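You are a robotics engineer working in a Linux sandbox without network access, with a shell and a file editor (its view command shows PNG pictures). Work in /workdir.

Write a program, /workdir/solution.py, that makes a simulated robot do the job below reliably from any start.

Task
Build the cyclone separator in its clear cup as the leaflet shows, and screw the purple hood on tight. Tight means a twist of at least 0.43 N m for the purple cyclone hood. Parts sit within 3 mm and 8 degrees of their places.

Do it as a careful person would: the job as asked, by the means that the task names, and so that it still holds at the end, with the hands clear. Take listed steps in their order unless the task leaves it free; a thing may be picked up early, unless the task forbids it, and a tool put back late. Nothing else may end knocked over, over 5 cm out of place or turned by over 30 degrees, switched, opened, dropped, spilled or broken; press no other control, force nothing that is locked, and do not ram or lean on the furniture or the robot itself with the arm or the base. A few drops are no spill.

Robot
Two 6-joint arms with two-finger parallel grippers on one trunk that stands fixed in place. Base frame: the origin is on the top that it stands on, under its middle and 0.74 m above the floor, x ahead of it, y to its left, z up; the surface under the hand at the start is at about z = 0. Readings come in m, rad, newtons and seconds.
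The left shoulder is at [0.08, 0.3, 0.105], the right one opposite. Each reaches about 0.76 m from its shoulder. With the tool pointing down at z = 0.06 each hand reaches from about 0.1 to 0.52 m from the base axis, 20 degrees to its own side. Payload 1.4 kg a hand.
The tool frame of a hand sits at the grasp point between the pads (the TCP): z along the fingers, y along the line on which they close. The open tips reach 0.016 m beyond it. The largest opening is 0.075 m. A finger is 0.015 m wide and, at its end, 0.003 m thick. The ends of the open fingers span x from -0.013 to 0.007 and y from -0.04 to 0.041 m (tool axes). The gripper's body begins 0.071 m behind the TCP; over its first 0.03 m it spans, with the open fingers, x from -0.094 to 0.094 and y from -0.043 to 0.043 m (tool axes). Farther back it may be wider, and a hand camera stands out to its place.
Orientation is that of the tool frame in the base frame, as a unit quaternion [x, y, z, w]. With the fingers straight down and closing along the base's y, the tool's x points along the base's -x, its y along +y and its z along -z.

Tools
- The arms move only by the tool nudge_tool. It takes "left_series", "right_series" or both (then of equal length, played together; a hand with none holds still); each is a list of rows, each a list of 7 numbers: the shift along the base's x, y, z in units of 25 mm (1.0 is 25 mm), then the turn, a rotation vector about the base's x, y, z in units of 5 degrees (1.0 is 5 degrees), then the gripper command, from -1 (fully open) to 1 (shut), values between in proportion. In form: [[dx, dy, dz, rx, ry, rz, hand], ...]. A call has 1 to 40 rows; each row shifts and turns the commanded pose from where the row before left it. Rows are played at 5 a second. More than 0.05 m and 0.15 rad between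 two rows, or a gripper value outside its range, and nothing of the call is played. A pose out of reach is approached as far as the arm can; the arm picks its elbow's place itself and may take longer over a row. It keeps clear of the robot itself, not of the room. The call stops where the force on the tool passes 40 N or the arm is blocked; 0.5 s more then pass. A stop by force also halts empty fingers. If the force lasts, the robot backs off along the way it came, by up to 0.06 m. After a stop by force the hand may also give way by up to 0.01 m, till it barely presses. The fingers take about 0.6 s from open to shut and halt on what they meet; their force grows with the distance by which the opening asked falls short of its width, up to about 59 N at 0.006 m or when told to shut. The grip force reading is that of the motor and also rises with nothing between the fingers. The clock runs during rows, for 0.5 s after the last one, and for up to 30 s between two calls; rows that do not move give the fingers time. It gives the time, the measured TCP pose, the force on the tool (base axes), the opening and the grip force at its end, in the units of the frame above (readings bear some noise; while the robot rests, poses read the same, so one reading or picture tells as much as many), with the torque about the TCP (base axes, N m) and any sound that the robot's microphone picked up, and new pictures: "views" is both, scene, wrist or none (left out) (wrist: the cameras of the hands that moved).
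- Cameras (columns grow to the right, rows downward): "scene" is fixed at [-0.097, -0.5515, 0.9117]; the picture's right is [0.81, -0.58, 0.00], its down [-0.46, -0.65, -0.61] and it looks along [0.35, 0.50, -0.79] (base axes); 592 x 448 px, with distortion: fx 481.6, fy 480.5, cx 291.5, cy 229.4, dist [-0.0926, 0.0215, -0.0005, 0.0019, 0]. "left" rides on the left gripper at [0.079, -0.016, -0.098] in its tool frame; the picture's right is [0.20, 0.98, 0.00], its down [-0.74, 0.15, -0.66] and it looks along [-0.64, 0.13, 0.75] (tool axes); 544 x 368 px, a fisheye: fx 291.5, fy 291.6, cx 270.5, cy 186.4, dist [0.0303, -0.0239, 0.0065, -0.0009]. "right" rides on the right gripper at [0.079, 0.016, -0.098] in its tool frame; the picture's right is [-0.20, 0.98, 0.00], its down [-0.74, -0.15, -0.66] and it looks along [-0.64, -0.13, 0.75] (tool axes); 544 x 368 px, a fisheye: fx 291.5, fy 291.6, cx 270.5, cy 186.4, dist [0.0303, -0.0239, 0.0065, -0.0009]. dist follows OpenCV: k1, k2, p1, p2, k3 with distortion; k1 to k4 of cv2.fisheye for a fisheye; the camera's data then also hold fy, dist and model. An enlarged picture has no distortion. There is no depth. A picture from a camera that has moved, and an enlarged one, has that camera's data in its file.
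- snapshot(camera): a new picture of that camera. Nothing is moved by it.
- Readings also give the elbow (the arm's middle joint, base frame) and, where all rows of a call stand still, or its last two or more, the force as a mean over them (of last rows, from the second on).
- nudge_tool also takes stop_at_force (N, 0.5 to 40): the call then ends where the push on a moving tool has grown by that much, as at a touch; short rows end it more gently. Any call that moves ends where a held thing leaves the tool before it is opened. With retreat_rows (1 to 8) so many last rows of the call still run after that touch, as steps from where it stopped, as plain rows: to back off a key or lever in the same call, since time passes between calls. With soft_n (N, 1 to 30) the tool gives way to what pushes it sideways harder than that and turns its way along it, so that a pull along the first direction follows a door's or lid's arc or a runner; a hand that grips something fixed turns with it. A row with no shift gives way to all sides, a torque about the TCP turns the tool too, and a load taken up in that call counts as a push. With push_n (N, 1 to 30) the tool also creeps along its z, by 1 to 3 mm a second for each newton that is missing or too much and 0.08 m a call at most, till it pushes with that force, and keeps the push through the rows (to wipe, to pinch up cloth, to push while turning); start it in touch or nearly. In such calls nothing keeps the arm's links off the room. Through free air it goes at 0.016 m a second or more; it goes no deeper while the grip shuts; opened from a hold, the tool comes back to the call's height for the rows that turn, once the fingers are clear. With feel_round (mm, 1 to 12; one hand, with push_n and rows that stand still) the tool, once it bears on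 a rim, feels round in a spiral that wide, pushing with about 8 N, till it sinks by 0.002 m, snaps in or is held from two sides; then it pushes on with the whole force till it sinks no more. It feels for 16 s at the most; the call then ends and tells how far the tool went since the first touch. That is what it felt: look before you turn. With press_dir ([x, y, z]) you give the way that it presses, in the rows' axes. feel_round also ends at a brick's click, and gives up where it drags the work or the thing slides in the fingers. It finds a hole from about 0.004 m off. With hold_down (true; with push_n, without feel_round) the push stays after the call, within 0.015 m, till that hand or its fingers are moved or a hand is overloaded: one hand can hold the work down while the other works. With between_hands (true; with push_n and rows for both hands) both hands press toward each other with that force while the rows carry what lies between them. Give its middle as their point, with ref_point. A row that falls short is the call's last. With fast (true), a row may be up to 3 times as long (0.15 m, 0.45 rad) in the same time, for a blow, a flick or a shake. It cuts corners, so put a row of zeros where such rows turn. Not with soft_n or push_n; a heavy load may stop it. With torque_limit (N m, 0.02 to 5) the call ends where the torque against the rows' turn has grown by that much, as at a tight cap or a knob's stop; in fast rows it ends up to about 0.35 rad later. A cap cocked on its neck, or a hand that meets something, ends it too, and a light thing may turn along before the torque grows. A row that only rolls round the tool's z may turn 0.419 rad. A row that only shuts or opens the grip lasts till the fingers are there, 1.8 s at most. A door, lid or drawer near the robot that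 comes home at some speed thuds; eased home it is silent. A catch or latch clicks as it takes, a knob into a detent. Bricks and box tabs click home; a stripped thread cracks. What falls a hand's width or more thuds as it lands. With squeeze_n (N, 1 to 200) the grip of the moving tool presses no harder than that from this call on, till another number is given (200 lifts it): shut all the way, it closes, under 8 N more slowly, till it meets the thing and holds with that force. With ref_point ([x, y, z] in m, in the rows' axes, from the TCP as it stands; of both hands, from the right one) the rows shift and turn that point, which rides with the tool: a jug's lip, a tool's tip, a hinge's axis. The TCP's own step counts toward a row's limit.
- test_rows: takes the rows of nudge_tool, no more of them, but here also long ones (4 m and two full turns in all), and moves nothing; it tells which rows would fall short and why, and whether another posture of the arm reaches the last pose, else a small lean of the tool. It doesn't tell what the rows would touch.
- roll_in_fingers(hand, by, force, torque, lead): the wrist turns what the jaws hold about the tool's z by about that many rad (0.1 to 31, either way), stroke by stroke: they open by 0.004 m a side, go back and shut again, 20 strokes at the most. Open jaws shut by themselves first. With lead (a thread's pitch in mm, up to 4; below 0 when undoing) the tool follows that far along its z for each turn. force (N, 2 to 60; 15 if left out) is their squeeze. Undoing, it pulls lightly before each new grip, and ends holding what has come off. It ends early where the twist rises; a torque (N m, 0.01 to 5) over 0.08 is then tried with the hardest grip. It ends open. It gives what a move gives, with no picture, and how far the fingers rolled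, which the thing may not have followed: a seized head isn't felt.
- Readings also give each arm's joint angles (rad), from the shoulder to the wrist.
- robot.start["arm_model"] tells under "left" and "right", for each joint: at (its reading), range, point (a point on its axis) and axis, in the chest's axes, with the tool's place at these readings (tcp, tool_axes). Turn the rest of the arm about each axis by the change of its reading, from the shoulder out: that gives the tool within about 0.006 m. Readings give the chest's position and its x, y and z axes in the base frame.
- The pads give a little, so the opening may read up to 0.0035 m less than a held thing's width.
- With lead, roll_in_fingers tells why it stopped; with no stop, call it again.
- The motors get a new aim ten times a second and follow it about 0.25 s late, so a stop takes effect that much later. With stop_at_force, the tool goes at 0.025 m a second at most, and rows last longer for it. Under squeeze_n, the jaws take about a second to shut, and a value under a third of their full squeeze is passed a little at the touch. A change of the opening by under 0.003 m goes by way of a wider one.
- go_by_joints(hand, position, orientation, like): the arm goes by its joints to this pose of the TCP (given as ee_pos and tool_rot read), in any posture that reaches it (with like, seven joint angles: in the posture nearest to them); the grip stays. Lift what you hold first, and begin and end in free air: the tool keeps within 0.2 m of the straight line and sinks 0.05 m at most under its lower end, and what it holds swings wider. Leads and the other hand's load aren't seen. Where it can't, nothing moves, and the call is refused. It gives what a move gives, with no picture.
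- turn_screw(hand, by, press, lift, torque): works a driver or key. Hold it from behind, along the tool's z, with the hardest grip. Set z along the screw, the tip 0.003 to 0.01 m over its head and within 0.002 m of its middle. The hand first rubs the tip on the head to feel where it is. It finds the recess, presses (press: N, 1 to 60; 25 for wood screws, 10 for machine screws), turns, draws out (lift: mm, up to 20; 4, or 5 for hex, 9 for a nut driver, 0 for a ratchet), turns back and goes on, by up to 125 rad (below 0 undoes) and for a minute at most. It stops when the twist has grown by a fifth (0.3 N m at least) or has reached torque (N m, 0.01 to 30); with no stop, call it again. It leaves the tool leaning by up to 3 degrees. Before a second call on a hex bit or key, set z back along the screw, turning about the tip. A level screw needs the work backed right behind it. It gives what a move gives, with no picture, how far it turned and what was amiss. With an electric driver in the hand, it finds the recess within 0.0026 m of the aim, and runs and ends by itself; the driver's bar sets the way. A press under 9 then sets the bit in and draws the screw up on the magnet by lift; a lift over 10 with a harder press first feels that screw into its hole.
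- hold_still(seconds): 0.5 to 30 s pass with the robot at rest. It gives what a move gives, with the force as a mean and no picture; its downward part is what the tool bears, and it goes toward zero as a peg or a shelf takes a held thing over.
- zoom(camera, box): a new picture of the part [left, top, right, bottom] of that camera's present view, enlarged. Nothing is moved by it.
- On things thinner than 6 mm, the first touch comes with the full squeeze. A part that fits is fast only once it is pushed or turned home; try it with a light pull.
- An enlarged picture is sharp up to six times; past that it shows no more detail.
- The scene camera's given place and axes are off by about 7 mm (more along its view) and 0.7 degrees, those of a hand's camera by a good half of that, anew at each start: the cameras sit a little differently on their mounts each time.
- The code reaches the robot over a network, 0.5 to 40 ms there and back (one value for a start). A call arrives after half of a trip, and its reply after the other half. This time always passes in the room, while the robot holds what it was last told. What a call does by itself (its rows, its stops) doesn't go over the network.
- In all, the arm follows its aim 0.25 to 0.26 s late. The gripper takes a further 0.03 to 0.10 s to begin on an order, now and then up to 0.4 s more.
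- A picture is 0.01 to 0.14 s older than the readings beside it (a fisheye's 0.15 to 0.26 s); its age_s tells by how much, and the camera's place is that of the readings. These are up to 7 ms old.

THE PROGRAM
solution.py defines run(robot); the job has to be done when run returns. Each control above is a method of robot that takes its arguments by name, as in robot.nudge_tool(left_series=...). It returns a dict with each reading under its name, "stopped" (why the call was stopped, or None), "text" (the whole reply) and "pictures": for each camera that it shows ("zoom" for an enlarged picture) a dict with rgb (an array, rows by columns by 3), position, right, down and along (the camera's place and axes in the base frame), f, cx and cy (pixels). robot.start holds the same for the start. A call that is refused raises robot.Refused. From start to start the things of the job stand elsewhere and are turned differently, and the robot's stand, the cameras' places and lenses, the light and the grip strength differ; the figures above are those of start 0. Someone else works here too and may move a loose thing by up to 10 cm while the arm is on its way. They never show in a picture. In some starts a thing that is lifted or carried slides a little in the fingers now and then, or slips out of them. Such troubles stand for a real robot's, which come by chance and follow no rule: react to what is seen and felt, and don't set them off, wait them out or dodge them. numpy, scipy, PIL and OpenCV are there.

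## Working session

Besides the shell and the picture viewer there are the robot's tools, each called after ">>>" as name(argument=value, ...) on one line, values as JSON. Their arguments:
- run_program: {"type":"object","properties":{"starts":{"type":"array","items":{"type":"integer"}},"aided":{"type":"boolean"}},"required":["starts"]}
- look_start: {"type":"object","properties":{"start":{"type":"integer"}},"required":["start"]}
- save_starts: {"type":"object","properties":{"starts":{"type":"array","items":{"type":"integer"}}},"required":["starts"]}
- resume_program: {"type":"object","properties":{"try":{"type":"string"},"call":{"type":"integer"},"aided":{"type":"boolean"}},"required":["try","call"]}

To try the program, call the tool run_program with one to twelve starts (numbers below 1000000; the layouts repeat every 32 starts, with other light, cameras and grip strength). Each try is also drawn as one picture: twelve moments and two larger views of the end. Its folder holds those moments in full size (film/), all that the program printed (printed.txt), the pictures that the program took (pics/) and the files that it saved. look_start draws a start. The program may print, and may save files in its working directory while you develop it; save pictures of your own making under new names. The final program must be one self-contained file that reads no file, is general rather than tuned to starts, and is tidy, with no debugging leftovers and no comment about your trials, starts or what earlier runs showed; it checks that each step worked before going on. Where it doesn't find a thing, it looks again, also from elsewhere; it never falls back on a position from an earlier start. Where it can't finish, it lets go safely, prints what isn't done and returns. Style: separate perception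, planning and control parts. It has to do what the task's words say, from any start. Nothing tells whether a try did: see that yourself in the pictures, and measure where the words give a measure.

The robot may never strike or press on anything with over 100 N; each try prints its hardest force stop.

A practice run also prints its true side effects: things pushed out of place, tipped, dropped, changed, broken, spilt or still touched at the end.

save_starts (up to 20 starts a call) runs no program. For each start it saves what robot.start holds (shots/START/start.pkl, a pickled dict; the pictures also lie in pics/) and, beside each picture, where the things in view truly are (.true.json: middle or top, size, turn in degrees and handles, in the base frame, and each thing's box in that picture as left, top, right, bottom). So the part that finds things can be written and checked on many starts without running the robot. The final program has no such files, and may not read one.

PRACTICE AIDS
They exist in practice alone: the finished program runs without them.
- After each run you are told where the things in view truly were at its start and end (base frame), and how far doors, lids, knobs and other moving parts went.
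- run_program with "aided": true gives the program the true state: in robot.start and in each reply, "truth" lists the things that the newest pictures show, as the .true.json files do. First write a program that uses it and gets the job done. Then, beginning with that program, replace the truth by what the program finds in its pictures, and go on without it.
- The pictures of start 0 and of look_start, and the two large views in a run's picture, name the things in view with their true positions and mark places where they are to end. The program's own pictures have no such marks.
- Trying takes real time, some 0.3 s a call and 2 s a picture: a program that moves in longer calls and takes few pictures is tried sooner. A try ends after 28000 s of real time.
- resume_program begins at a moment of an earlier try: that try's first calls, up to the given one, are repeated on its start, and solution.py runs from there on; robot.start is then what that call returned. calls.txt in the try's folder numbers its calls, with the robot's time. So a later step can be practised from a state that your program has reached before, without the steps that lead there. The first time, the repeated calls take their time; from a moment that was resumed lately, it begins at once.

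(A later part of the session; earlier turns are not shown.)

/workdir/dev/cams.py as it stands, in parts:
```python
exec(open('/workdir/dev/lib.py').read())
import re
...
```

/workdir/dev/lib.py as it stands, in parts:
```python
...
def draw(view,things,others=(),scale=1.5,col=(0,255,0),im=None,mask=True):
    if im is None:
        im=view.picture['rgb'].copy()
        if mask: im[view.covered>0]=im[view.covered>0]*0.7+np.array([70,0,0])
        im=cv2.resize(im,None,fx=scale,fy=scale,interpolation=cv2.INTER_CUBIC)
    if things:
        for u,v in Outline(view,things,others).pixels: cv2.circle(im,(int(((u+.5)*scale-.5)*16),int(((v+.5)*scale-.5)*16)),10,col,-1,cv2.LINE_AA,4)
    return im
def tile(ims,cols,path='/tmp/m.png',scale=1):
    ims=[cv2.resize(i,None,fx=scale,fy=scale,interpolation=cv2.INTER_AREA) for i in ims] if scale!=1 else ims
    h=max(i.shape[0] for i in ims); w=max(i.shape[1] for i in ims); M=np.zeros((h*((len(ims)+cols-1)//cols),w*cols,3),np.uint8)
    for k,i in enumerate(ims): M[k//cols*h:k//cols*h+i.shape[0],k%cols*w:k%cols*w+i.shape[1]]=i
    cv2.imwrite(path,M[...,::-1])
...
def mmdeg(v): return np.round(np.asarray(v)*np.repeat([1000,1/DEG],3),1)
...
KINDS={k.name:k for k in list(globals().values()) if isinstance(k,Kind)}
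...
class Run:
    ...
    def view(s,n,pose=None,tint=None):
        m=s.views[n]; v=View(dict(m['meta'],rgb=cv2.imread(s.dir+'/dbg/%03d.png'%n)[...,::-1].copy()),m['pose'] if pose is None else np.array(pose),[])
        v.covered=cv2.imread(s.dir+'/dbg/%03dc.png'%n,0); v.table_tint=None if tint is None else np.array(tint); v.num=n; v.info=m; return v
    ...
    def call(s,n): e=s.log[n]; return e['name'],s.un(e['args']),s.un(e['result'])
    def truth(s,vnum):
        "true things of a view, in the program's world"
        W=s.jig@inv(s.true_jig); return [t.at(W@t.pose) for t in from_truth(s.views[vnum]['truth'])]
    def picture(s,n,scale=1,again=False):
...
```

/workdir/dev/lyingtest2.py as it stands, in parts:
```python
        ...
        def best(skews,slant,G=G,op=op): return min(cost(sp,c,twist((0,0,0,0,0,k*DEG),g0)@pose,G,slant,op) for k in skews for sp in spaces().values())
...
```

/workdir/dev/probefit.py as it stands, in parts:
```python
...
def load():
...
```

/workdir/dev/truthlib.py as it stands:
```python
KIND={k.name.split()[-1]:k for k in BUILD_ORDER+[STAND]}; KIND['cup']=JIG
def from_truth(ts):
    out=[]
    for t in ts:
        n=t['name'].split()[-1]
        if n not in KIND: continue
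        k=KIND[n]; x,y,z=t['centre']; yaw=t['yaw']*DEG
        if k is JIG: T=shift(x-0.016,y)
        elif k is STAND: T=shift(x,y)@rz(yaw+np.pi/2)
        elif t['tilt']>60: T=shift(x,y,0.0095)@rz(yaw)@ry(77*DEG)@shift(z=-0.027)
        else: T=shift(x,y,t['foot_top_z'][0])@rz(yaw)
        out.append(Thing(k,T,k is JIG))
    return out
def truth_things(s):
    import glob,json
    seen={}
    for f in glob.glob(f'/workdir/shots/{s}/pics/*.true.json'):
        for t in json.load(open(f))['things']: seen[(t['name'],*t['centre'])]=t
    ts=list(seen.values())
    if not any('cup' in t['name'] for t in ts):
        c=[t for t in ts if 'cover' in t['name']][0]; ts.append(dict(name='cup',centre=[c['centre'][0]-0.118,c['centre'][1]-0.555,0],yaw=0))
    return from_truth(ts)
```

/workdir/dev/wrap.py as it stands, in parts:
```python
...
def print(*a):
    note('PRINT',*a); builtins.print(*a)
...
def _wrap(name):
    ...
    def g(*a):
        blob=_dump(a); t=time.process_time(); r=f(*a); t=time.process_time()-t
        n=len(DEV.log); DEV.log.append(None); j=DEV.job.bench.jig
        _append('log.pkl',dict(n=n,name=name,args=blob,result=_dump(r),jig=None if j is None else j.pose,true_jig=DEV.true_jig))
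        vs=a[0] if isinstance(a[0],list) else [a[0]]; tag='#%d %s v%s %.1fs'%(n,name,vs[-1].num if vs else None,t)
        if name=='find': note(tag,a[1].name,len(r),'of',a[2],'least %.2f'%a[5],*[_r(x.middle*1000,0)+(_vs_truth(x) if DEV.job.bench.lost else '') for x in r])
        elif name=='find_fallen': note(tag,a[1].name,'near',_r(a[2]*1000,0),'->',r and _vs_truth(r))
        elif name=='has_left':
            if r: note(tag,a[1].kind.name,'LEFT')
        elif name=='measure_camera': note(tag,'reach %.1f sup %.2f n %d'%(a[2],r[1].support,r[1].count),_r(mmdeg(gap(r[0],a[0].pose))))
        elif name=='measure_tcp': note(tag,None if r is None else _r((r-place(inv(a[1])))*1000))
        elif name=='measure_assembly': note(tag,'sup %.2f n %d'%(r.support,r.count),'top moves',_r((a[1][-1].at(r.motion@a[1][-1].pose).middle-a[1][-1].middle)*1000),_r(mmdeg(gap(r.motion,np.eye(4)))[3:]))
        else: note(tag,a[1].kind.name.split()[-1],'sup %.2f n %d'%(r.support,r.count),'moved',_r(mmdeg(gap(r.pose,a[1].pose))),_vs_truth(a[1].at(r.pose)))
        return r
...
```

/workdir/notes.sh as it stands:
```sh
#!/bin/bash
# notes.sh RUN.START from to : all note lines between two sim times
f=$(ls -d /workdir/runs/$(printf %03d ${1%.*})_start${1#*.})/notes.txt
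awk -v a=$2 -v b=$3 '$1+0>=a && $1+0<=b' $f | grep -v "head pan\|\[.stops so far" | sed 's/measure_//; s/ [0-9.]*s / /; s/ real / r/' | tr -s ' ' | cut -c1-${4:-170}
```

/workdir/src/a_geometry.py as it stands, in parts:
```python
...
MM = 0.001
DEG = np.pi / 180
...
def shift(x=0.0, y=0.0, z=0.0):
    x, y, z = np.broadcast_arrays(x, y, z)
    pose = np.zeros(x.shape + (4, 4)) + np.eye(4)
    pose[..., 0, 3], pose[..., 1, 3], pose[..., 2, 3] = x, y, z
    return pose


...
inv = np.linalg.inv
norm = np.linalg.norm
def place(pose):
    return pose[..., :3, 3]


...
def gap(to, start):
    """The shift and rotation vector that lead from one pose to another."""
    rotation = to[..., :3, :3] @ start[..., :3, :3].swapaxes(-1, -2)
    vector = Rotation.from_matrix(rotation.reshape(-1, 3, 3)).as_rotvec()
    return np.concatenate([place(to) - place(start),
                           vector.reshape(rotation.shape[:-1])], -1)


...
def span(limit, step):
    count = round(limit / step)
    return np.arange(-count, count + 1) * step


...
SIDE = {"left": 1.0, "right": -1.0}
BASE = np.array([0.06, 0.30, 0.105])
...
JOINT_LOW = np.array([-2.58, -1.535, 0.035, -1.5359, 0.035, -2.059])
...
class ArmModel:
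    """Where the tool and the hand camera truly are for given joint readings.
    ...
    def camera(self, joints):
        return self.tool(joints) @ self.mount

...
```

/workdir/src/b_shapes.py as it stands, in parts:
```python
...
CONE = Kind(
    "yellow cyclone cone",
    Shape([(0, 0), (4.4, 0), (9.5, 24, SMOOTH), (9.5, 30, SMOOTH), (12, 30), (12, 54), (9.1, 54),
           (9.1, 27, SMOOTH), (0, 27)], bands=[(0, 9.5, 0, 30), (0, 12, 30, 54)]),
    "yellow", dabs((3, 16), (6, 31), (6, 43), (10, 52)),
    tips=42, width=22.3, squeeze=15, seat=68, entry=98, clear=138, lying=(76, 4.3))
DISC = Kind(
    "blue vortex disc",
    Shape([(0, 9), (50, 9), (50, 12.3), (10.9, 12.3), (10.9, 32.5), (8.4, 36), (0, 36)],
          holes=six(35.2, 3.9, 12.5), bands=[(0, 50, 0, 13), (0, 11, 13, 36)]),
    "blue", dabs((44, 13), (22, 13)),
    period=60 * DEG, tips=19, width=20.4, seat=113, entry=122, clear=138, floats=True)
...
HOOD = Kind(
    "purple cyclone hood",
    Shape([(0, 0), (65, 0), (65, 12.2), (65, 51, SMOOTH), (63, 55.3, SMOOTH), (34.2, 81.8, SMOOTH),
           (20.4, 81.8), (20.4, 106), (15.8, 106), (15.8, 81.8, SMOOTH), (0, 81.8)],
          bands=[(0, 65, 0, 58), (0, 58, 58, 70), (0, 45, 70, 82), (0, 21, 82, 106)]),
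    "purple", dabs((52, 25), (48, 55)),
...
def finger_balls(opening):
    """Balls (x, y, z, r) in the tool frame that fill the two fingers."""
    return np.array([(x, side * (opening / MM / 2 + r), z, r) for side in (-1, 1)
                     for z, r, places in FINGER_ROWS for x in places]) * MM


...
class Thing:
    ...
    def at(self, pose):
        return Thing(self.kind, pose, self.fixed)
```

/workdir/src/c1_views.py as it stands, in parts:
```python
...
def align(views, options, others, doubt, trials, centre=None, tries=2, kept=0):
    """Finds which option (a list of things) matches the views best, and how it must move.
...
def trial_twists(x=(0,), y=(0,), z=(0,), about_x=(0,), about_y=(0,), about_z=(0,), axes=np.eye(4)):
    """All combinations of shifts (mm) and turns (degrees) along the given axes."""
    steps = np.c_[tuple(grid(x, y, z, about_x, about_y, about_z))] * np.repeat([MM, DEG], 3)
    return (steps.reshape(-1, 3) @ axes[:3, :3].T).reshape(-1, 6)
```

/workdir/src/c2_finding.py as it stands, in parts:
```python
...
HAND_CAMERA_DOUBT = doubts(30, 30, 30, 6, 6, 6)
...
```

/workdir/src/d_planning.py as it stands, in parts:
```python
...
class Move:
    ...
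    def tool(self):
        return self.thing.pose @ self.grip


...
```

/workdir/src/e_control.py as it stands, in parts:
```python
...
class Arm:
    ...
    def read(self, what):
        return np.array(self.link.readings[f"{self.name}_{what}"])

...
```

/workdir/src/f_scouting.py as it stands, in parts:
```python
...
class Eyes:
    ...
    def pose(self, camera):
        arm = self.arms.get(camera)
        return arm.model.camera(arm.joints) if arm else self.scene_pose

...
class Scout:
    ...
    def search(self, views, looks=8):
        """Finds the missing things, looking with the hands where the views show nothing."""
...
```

View /tmp/m.png

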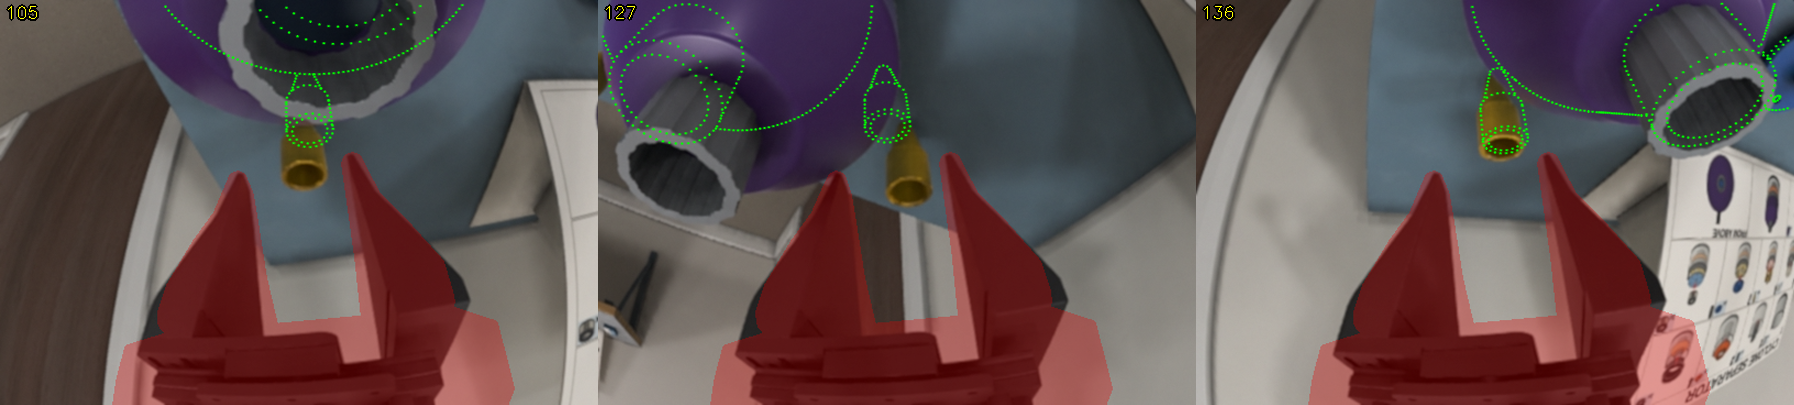

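```bash
cd /workdir && python3 - <<'E'
exec(open('/workdir/dev/lib.py').read())
from scipy.optimize import least_squares
R=Run('37.19'); ims=[]
for n in (105,127,136):
    v=R.view(n); T=[t for t in R.truth(n) if t.kind in (HOOD,CONE,DISC)]; T.sort(key=lambda t:t.kind is not HOOD)
    a=v.info['arms']['right']; M=ArmModel(-1,a['mount'],a['errors']); best=None
    for dz in (-20,0,20):
      for dy in (-30,-15,0,15,30):
        v2=R.view(n); v2.pose=v.pose@shift(0,dy*MM,dz*MM)
        f=align([v2],[T],[],HAND_CAMERA_DOUBT,trial_twists(about_x=span(15,.5),about_y=span(9,.5),about_z=span(4,4),axes=v2.pose),place(v2.pose),2)
        if best is None or f.worth>best[0].worth: best=(f,inv(f.motion)@v2.pose)
    f,P=best; print(n,'sup %.2f'%f.support,'base',mmdeg(gap(P,v.pose)),'tool frame',mmdeg(gap(inv(M.tool(a['joints']))@P,M.mount)))
    r=least_squares(lambda q:gap(M.camera(q),P)*np.repeat([1,.2],3),a['joints']); print('   dq',((r.x-a['joints'])/DEG).round(1))
    v.pose=P; ims.append(draw(v,T,scale=1.1))
tile(ims,3)
for m in R.moves:
    if abs(m['q'][2]/DEG-27.4)<.1 or abs(m['q'][2]/DEG-29.1)<.1: print((m['q0']/DEG).round(),(m['corners']/DEG).round(1),(m['q']/DEG).round(1),(m['aim']/DEG).round(1))
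E
```

```text
105 sup 0.52 base [ -8.    4.6 -12.9   1.8   2.8  -2.1] tool frame [11.3  4.8 10.1 -1.1  2.8  2.5]
   dq [-0.4 -2.7  9.3 -3.5  0.   1.7]
127 sup 0.50 base [ -9.1  11.  -24.1   0.2   4.4  -0.6] tool frame [20.5  0.8 19.1  3.1  3.2 -0.3]
   dq [ 1.  -4.4 14.7 -6.   1.9  1.1]
136 sup 0.69 base [-1.6  1.1 -4.2  0.3  0.1  0.2] tool frame [ 2.5  1.7  3.5 -0.4 -0.1 -0.1]
   dq [-0.  -1.   2.8 -1.5 -0.3 -0.2]
[36. -1. 94. 67. 90. 10.] [[ 36.   -0.5  94.2  66.6  89.7  10.1]
 [-25.7  54.8  28.2  79.   81.9 -20.5]
 [-25.7  54.8  28.2  79.   81.9 -20.5]] [-26.1  55.5  27.4  77.7  82.  -20.9] [-26.2  55.7  27.2  79.4  81.6 -20.8]
[-50.  17.  70.  81.  69.  51.] [[-49.9  17.1  70.3  80.5  69.4  51.4]
 [-24.2  55.8  26.1  79.5  93.4  24.6]
 [-24.2  55.8  26.1  79.5  93.4  24.6]] [-24.3  54.   29.1  76.9  93.   24.8] [-24.   56.5  25.5  79.1  93.8  24.6]
```

View /tmp/m.png

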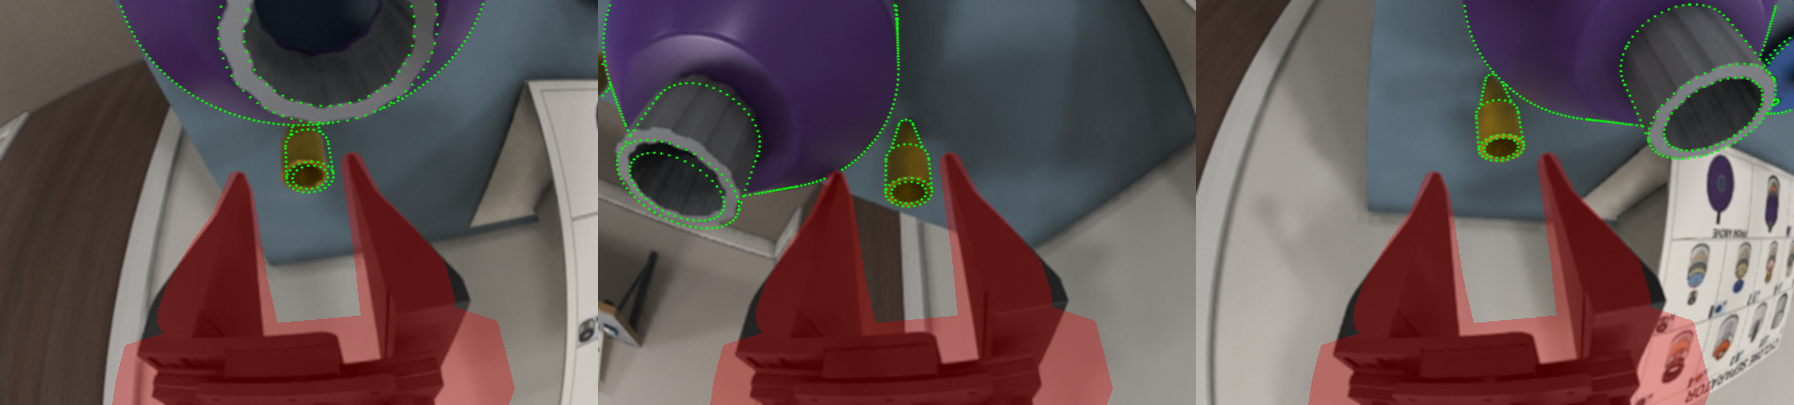

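```bash
cd /workdir && cat > /tmp/a.py <<'E'
exec(open('/workdir/dev/lib.py').read())
rows=[]
for d in sorted(glob.glob('runs/02[5-9]_*')+glob.glob('runs/03[0-27]_*')):
    r,s=d.split('/')[1].split('_start')
    try: R=Run(f'{int(r)}.{s}')
    except Exception as e: continue
    if R.true_jig is None: continue
    class U(pickle.Unpickler):
        def persistent_load(u,p): return p
    for e in R.log:
        if e['name'] not in ('measure_loose',): continue
        a=U(io.BytesIO(e['args'])).load(); f=U(io.BytesIO(e['result'])).load()
        m=R.views[a[0][1]]; k=KINDS.get(a[1][1]); 
        if k is None: continue
        W=R.jig@inv(R.true_jig); T=[t.at(W@t.pose) for t in from_truth(m['truth']) if t.kind is k]
        if not T: continue
        got=Thing(k,np.array(f[1])); err=min((got.middle-t.middle for t in T),key=norm)*1000
        arm=m['arms'][m['camera']]; q=arm['joints']/DEG
        out=(got.middle-BASE*(1,SIDE[m['camera']],1))*(1,1,0); out/=norm(out)
        rows.append((q[2],f'{r}.{s}',e['n'],k.name.split()[-1],f[3],err@out,err[2],q[1],q[3]))
rows.sort()
for x in rows[:45]: print('J3 %.0f %s #%d %s sup %.2f rad %.1f z %.1f J2 %.0f J4 %.0f'%x)
A=np.array([(x[0],x[4],x[5],x[6]) for x in rows])
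for lo in range(20,140,10):
    s=(A[:,0]>=lo)&(A[:,0]<lo+10)&(A[:,1]>0.55)
    if s.any(): print(lo,s.sum(),np.median(A[s,2:],0),np.percentile(np.abs(A[s,2:]),90,axis=0))
E
python3 /tmp/a.py
```

```text
J3 27 037.19 #142 cone sup 0.18 rad 17.6 z 7.6 J2 56 J4 78
J3 29 037.19 #175 cone sup 0.12 rad 19.9 z -7.3 J2 54 J4 77
J3 33 029.108 #240 hood sup 0.71 rad 2.6 z 1.4 J2 47 J4 75
J3 37 026.42 #103 deck sup 0.79 rad 0.1 z -0.9 J2 54 J4 70
J3 38 030.141 #122 deck sup 0.76 rad 0.4 z 1.3 J2 55 J4 65
J3 38 037.19 #185 cone sup 0.66 rad 3.9 z 4.4 J2 50 J4 75
J3 39 025.36 #156 cone sup 0.69 rad 1.7 z -0.7 J2 52 J4 63
J3 41 026.37 #195 cone sup 0.72 rad 1.6 z -2.2 J2 47 J4 76
J3 41 026.34 #201 cone sup 0.74 rad 1.7 z -1.7 J2 47 J4 76
J3 43 029.100 #195 cone sup 0.70 rad 2.0 z 0.6 J2 51 J4 61
J3 43 025.34 #90 shroud sup 0.73 rad 0.3 z -1.0 J2 47 J4 67
J3 46 026.39 #125 cone sup 0.65 rad 2.3 z -1.2 J2 46 J4 66
J3 47 029.98 #170 cone sup 0.74 rad 1.4 z -0.1 J2 45 J4 73
J3 49 029.97 #187 cone sup 0.71 rad 0.7 z -0.3 J2 43 J4 73
J3 50 032.169 #75 skirt sup 0.82 rad -0.4 z 0.8 J2 47 J4 50
J3 51 029.99 #91 shroud sup 0.65 rad -0.4 z -1.5 J2 43 J4 65
J3 52 027.76 #145 cone sup 0.72 rad -1.0 z 0.0 J2 48 J4 36
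J3 52 029.97 #212 cone sup 0.62 rad -0.4 z 0.2 J2 43 J4 57
J3 52 027.75 #256 hood sup 0.59 rad 3.6 z 3.1 J2 36 J4 67
J3 52 032.174 #109 deck sup 0.79 rad -0.0 z 0.1 J2 47 J4 62
J3 52 037.16 #123 deck sup 0.81 rad 1.0 z -0.8 J2 46 J4 64
J3 52 029.98 #141 cone sup 0.68 rad -1.7 z -0.4 J2 43 J4 64
J3 53 030.129 #264 cone sup 0.82 rad 0.4 z 41.9 J2 40 J4 78
J3 53 037.16 #270 hood sup 0.73 rad -0.5 z -1.2 J2 40 J4 50
J3 53 025.35 #90 shroud sup 0.73 rad 0.8 z -0.2 J2 42 J4 65
J3 53 026.34 #187 cone sup 0.63 rad -0.3 z -1.4 J2 42 J4 64
J3 53 026.42 #220 hood sup 0.59 rad 1.0 z -0.6 J2 40 J4 47
J3 53 032.161 #237 hood sup 0.70 rad 1.9 z 2.1 J2 36 J4 61
J3 53 029.107 #225 hood sup 0.72 rad 1.5 z 2.6 J2 35 J4 67
J3 54 027.75 #229 disc sup 0.73 rad -0.8 z 0.3 J2 43 J4 61
J3 54 037.20 #233 hood sup 0.71 rad -1.2 z 1.3 J2 39 J4 52
J3 54 025.35 #108 deck sup 0.79 rad -0.3 z -0.8 J2 49 J4 34
J3 54 027.78 #215 cone sup 0.76 rad 0.3 z -0.8 J2 40 J4 78
J3 54 029.110 #108 deck sup 0.80 rad 0.8 z 0.8 J2 45 J4 61
J3 54 026.37 #250 hood sup 0.60 rad 1.2 z 0.4 J2 34 J4 68
J3 54 037.22 #315 hood sup 0.73 rad 0.3 z 1.9 J2 39 J4 54
J3 54 027.76 #160 cone sup 0.74 rad -1.1 z 1.2 J2 47 J4 35
J3 54 030.132 #365 cone sup 0.83 rad -1.2 z 5.3 J2 47 J4 80
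J3 54 027.65 #262 hood sup 0.61 rad 1.6 z 0.2 J2 35 J4 60
J3 55 030.133 #235 hood sup 0.67 rad 0.2 z 1.2 J2 34 J4 67
J3 55 037.24 #108 deck sup 0.79 rad -0.5 z -1.7 J2 47 J4 44
J3 55 029.97 #242 hood sup 0.70 rad 2.5 z 1.4 J2 35 J4 61
J3 56 032.166 #225 hood sup 0.68 rad 1.2 z 3.4 J2 34 J4 68
J3 56 026.38 #277 hood sup 0.61 rad 0.5 z 1.9 J2 33 J4 68
J3 56 037.23 #246 hood sup 0.73 rad -1.3 z 0.4 J2 37 J4 51
30 5 [1.655 1.318] [3.391 3.208]
40 7 [ 1.607 -1.033] [2.092 1.904]
50 40 [0.176 0.247] [1.883 3.157]
60 28 [0.224 1.125] [1.138 2.245]
70 52 [0.342 0.384] [1.476 2.526]
80 73 [0.177 0.02 ] [1.841 1.563]
90 108 [0.117 0.712] [1.501 2.049]
100 115 [0.1  0.84] [1.609 2.016]
110 84 [0.307 1.   ] [1.977 2.161]
120 108 [0.3   1.027] [2.153 2.262]
130 116 [0.771 1.331] [3.274 2.597]
```

```bash
cd /workdir && ./notes.sh 37.22 0 20 170 | grep "#"; python3 - <<'E'
exec(open('/workdir/dev/lib.py').read())
R=Run('37.22'); ims=[]
for e in R.log[:4]:
    if e['name']=='measure_camera':
        name,a,r=R.call(e['n']); v=a[0]
        if v.info['camera']=='scene': ims.append(R.picture(e['n'],1.3))
ims.append(draw(R.view(0),[],scale=1.3))
tile(ims,2)
E
```

```text
 12.9 #0 find v4 jig with the clear cup 0 of 1 least 0.45
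```

View /tmp/m.png

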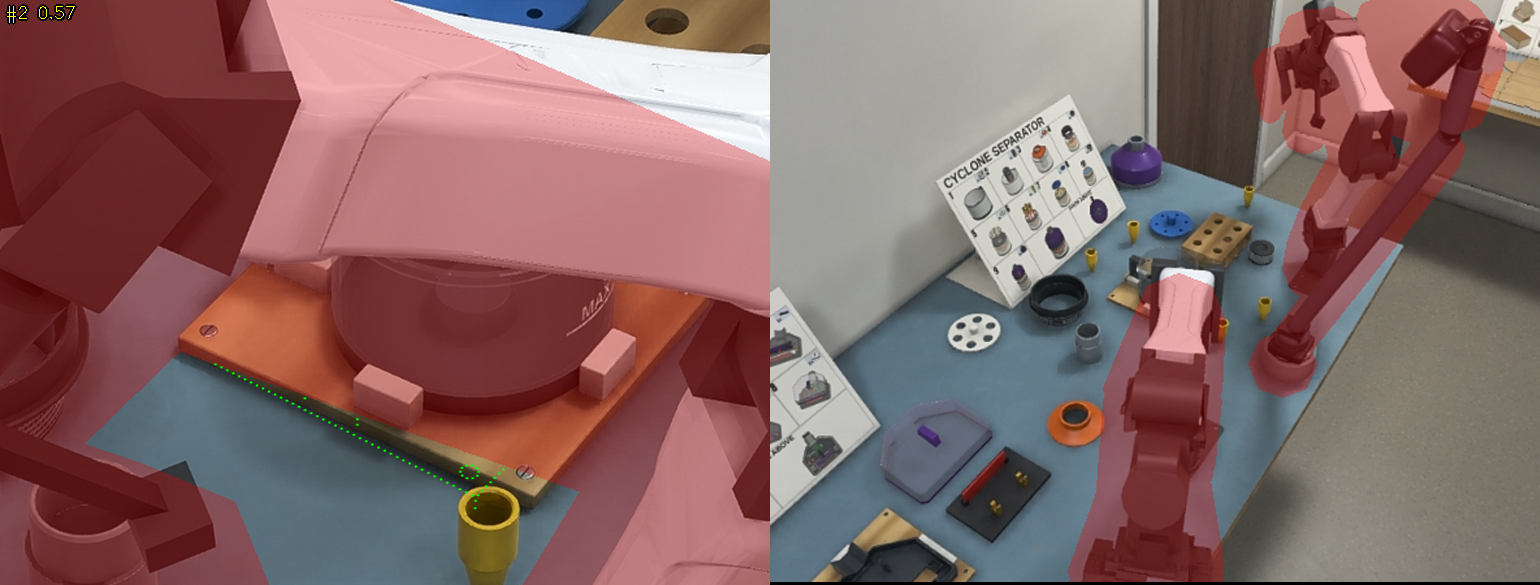

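```bash
cd /workdir
./notes.sh 37.16 436 464 150; cat > /tmp/a.py <<'E'
import glob,re,numpy as np
for k in ('deck','disc','cartridge','shroud','skirt','tube'):
    rows=[]
    for d in sorted(glob.glob('runs/03[27]_*')+glob.glob('runs/029_*')):
        L=open(d+'/notes.txt').read().split('\n')
        for i,l in enumerate(L):
            if '== inspect' in l and 'off' in l and (' '+k+' sup') in L[i-1]:
                off=np.array(re.search(r'off \[(.*?)\]',l).group(1).split(),float); e=re.search(r'err\[(.*?)\]',l)
                if e: rows.append((d[5:],off,np.array(e.group(1).split(),float)))
    off=np.array([r[1][:2] for r in rows]); err=np.array([r[2][:2] for r in rows]); true=off-err
    n=lambda a:np.linalg.norm(a,axis=1)
    print(k,len(rows),'measured p50 %.1f p90 %.1f max %.1f | true p50 %.1f p90 %.1f max %.1f | meas err p50 %.1f p90 %.1f'%(*np.percentile(n(off),(50,90,100)),*np.percentile(n(true),(50,90,100)),*np.percentile(n(err),(50,90))),'mean true',true.mean(0).round(2),'mean err',err.mean(0).round(2))
E
python3 /tmp/a.py
```

```text
 441.9 r v0.20 at [429 -463 78] err [-0.3 1.2 2.6 0.3 -0.3 -0.0] F [-1 1 -1] Mz -0.02 w 45.1
 441.9 #228 loose v182 disc sup 0.75 n 531 moved [1.6 0.5 1.3 -0.3 -0.3 0.6] err[-0.2 -0.9 -0.3] tilt 0.2/0 yaw 0.5 true[425 -486 18]
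 444.0 r v0.06 at [443 -459 36] err [-1.9 -0.5 1.7 0.0 -0.2 0.1] F [0 0 0] Mz 0.01 w 45.1
 445.0 r v0.03 at [445 -459 35] err [-0.2 -0.5 0.4 -0.0 -0.0 0.2] F [-3 0 -1] Mz 0.05 w 45.1
 448.0 r v0.06 at [445 -458 57] err [-0.8 1.3 -2.6 0.5 0.8 0.1] F [2 -1 -0] Mz 0.01 w 20.6
 448.0 #230 held v183 disc sup 0.72 n 439 moved [-0.1 -0.6 0.3 0.4 -0.0 -0.4] err[-0.4 -1.2 0.3] tilt 0.7/1 yaw 0.3 true[424 -485 40]
 452.0 r v0.15 at [316 -303 171] err [1.5 -0.9 -1.9 -0.4 -0.4 -0.1] F [0 0 0] Mz -0.02 w 20.6
 453.1 r v0.06 at [315 -302 163] err [0.3 0.2 -0.4 0.0 -0.1 0.1] F [1 0 1] Mz 0.00 w 20.6
 453.1 #231 held v184 disc sup 0.69 n 439 moved [0.1 -0.3 0.1 -0.4 0.2 0.8] err[0.4 0.1 0.7] tilt 0.4/0 yaw 0.2 true[292 -335 146]
 453.1 #232 assembly v185 sup 0.62 n 715 top moves [0.7 -0.3 0.5] [0.2 0.2 0.1]
 454.8 r v0.03 at [313 -303 160] err [-0.6 -0.1 -0.1 -0.1 -0.1 -0.1] F [1 1 -0] Mz 0.01 w 20.6
 456.1 r v0.03T at [315 -302 149] err [0.8 0.2 1.4 0.1 -0.1 -0.2] F [1 1 1] Mz -0.01 w 20.6
 457.3 r v0.03T at [315 -302 149] err [1.3 0.1 7.7 -0.2 -0.9 0.0] F [1 -0 6] Mz 0.01 w 20.6
 458.2 r v0.03 at [316 -303 149] err [1.6 -0.1 2.8 -0.1 -0.8 -0.1] F [-1 1 4] Mz -0.01 w 20.6
 459.1 r v0.03 at [316 -303 149] err [1.7 -0.1 2.6 -0.0 -0.7 -0.1] F [0 1 4] Mz 0.01 w 20.6
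 460.2 r v0.03 at [316 -303 149] err [1.6 -0.4 2.7 -0.1 -0.6 -0.1] F [0 0 6] Mz -0.04 w 20.6
 460.2 == lower r517 True z 0.7
 463.9 r v0.06 at [305 -296 192] err [1.2 0.1 -1.4 -0.2 0.0 0.2] F [-1 -1 -2] Mz 0.03 w 31.6
 463.9 #233 assembly v186 sup 0.65 n 565 top moves [0.8 -1.1 1.4] [-0.0 -0.1 -0.1]
 463.9 #234 seated v186 disc sup 0.68 n 558 moved [2.6 -0.5 1.1 -0.1 -0.1 -0.3] err[-0.1 -0.9 1.8] tilt 0.2/0 yaw -0.1 true[295 -335 131]
 463.9 == inspect r524 fixed True off [2.6 -0.5 0.0] err[-0.4 -0.4 0.0] tilt 0.0/0 yaw -0.0 true[295 -335 131]
 463.9 == first_move r527 MOVE SMALL PLEATED CARTRIDGE right cost 0.1 pitch 20 skew 0 final True[-77 8 118 36 90 -3] to[319 -303 126]
deck 18 measured p50 1.1 p90 1.6 max 2.1 | true p50 1.0 p90 1.9 max 2.0 | meas err p50 0.6 p90 0.9 mean true [ 0.06 -0.28] mean err [0.26 0.02]
disc 18 measured p50 0.7 p90 1.4 max 2.6 | true p50 1.0 p90 1.7 max 3.0 | meas err p50 0.6 p90 1.1 mean true [ 0.49 -0.06] mean err [-0.14 -0.09]
cartridge 21 measured p50 0.9 p90 3.1 max 3.4 | true p50 1.4 p90 3.0 max 3.2 | meas err p50 0.6 p90 1.1 mean true [0.62 0.05] mean err [ 0.09 -0.09]
shroud 18 measured p50 0.6 p90 0.9 max 1.1 | true p50 0.9 p90 1.1 max 1.3 | meas err p50 0.5 p90 0.8 mean true [0.16 0.17] mean err [ 0.16 -0.22]
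skirt 18 measured p50 0.9 p90 1.4 max 1.7 | true p50 1.2 p90 1.4 max 2.2 | meas err p50 0.5 p90 0.6 mean true [0.22 0.22] mean err [-0.08 -0.11]
tube 18 measured p50 0.7 p90 1.4 max 2.3 | true p50 1.1 p90 1.4 max 1.7 | meas err p50 0.5 p90 0.9 mean true [-0.22 -0.3 ] mean err [ 0.1  -0.15]
```

```bash
cd /workdir && cat > dev/bias5.py <<'E'
import glob,re,sys,numpy as np,pickle
def load(n):
    out=[]
    with open(n,'rb') as f:
        while True:
            try: out.append(pickle.load(f))
            except Exception: return out
ds=[d for r in sys.argv[1:] for d in sorted(glob.glob('runs/%03d_*'%int(r)))]
res={}
for d in ds:
    L=open(d+'/notes.txt').read().split('\n'); V=load(d+'/views.pkl')
    cup=next((t for v in V for t in v['truth'] if t['name'].endswith('cup')),None)
    if not cup: continue
    ax=(np.array(cup['centre'][:2])-(0.016,0))*1000; hand=None; fresh=False
    for i,l in enumerate(L):
        m=re.search(r'MOVE .* (left|right) cost',l)
        if m: hand=m.group(1)
        if '== lower' in l: fresh=True
        if '== inspect' in l and 'off' in l and fresh:
            fresh=False; k=re.search(r's (\w+) sup',L[i-1]).group(1); t=re.search(r'true\[(.*?)\]',l)
            if not t or k=='cone': continue
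            p=np.array(t.group(1).split(),float)[:2]-ax
            if np.hypot(*p)>6: continue
            o=ax-(60,300 if hand=='left' else -300); o/=np.linalg.norm(o)
            off=np.array(re.search(r'off \[(.*?)\]',l).group(1).split(),float)[:2]
            res.setdefault(k,[]).append((p@o,np.cross(np.r_[o,0],np.r_[p,0])[2],np.hypot(*p),off@o,np.hypot(*off)))
for k,r in res.items():
    r=np.array(r); print(k,len(r),'radial %.2f+-%.2f side %.2f+-%.2f |true| p90 %.1f max %.1f; measured radial %.2f, |m| p90 %.1f max %.1f >2: %d'%(r[:,0].mean(),r[:,0].std(),r[:,1].mean(),r[:,1].std(),np.percentile(r[:,2],90),r[:,2].max(),r[:,3].mean(),np.percentile(r[:,4],90),r[:,4].max(),(r[:,4]>2).sum()))
E
python3 dev/bias5.py 30 31 32 37
```

```text
Traceback (most recent call last):
  File "/workdir/dev/bias5.py", line 11, in <module>
    L=open(d+'/notes.txt').read().split('\n'); V=load(d+'/views.pkl')
      ~~~~^^^^^^^^^^^^^^^^
FileNotFoundError: [Errno 2] No such file or directory: 'runs/031_start0/notes.txt'
```

```bash
cd /workdir && python3 dev/bias5.py 30 32 37; python3 dev/bias5.py 29
```

```text
tube 29 radial -0.23+-0.57 side 0.24+-0.75 |true| p90 1.4 max 1.4; measured radial -0.40, |m| p90 1.4 max 2.3 >2: 1
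skirt 27 radial 0.20+-0.98 side 0.19+-0.58 |true| p90 1.4 max 2.2; measured radial 0.18, |m| p90 1.4 max 1.7 >2: 0
shroud 26 radial 0.04+-0.68 side 0.16+-0.60 |true| p90 1.2 max 1.4; measured radial 0.35, |m| p90 1.1 max 1.4 >2: 0
deck 26 radial 0.13+-0.85 side -0.27+-0.76 |true| p90 1.7 max 2.0; measured radial 0.34, |m| p90 1.6 max 2.1 >2: 1
disc 25 radial 0.21+-1.01 side -0.05+-0.81 |true| p90 1.9 max 3.0; measured radial 0.08, |m| p90 1.3 max 2.6 >2: 1
cartridge 26 radial 0.26+-1.00 side 0.09+-0.87 |true| p90 1.8 max 3.2; measured radial 0.28, |m| p90 1.4 max 3.4 >2: 2
hood 24 radial 0.00+-0.00 side 0.00+-0.00 |true| p90 0.0 max 0.0; measured radial -0.52, |m| p90 2.1 max 3.3 >2: 3
```

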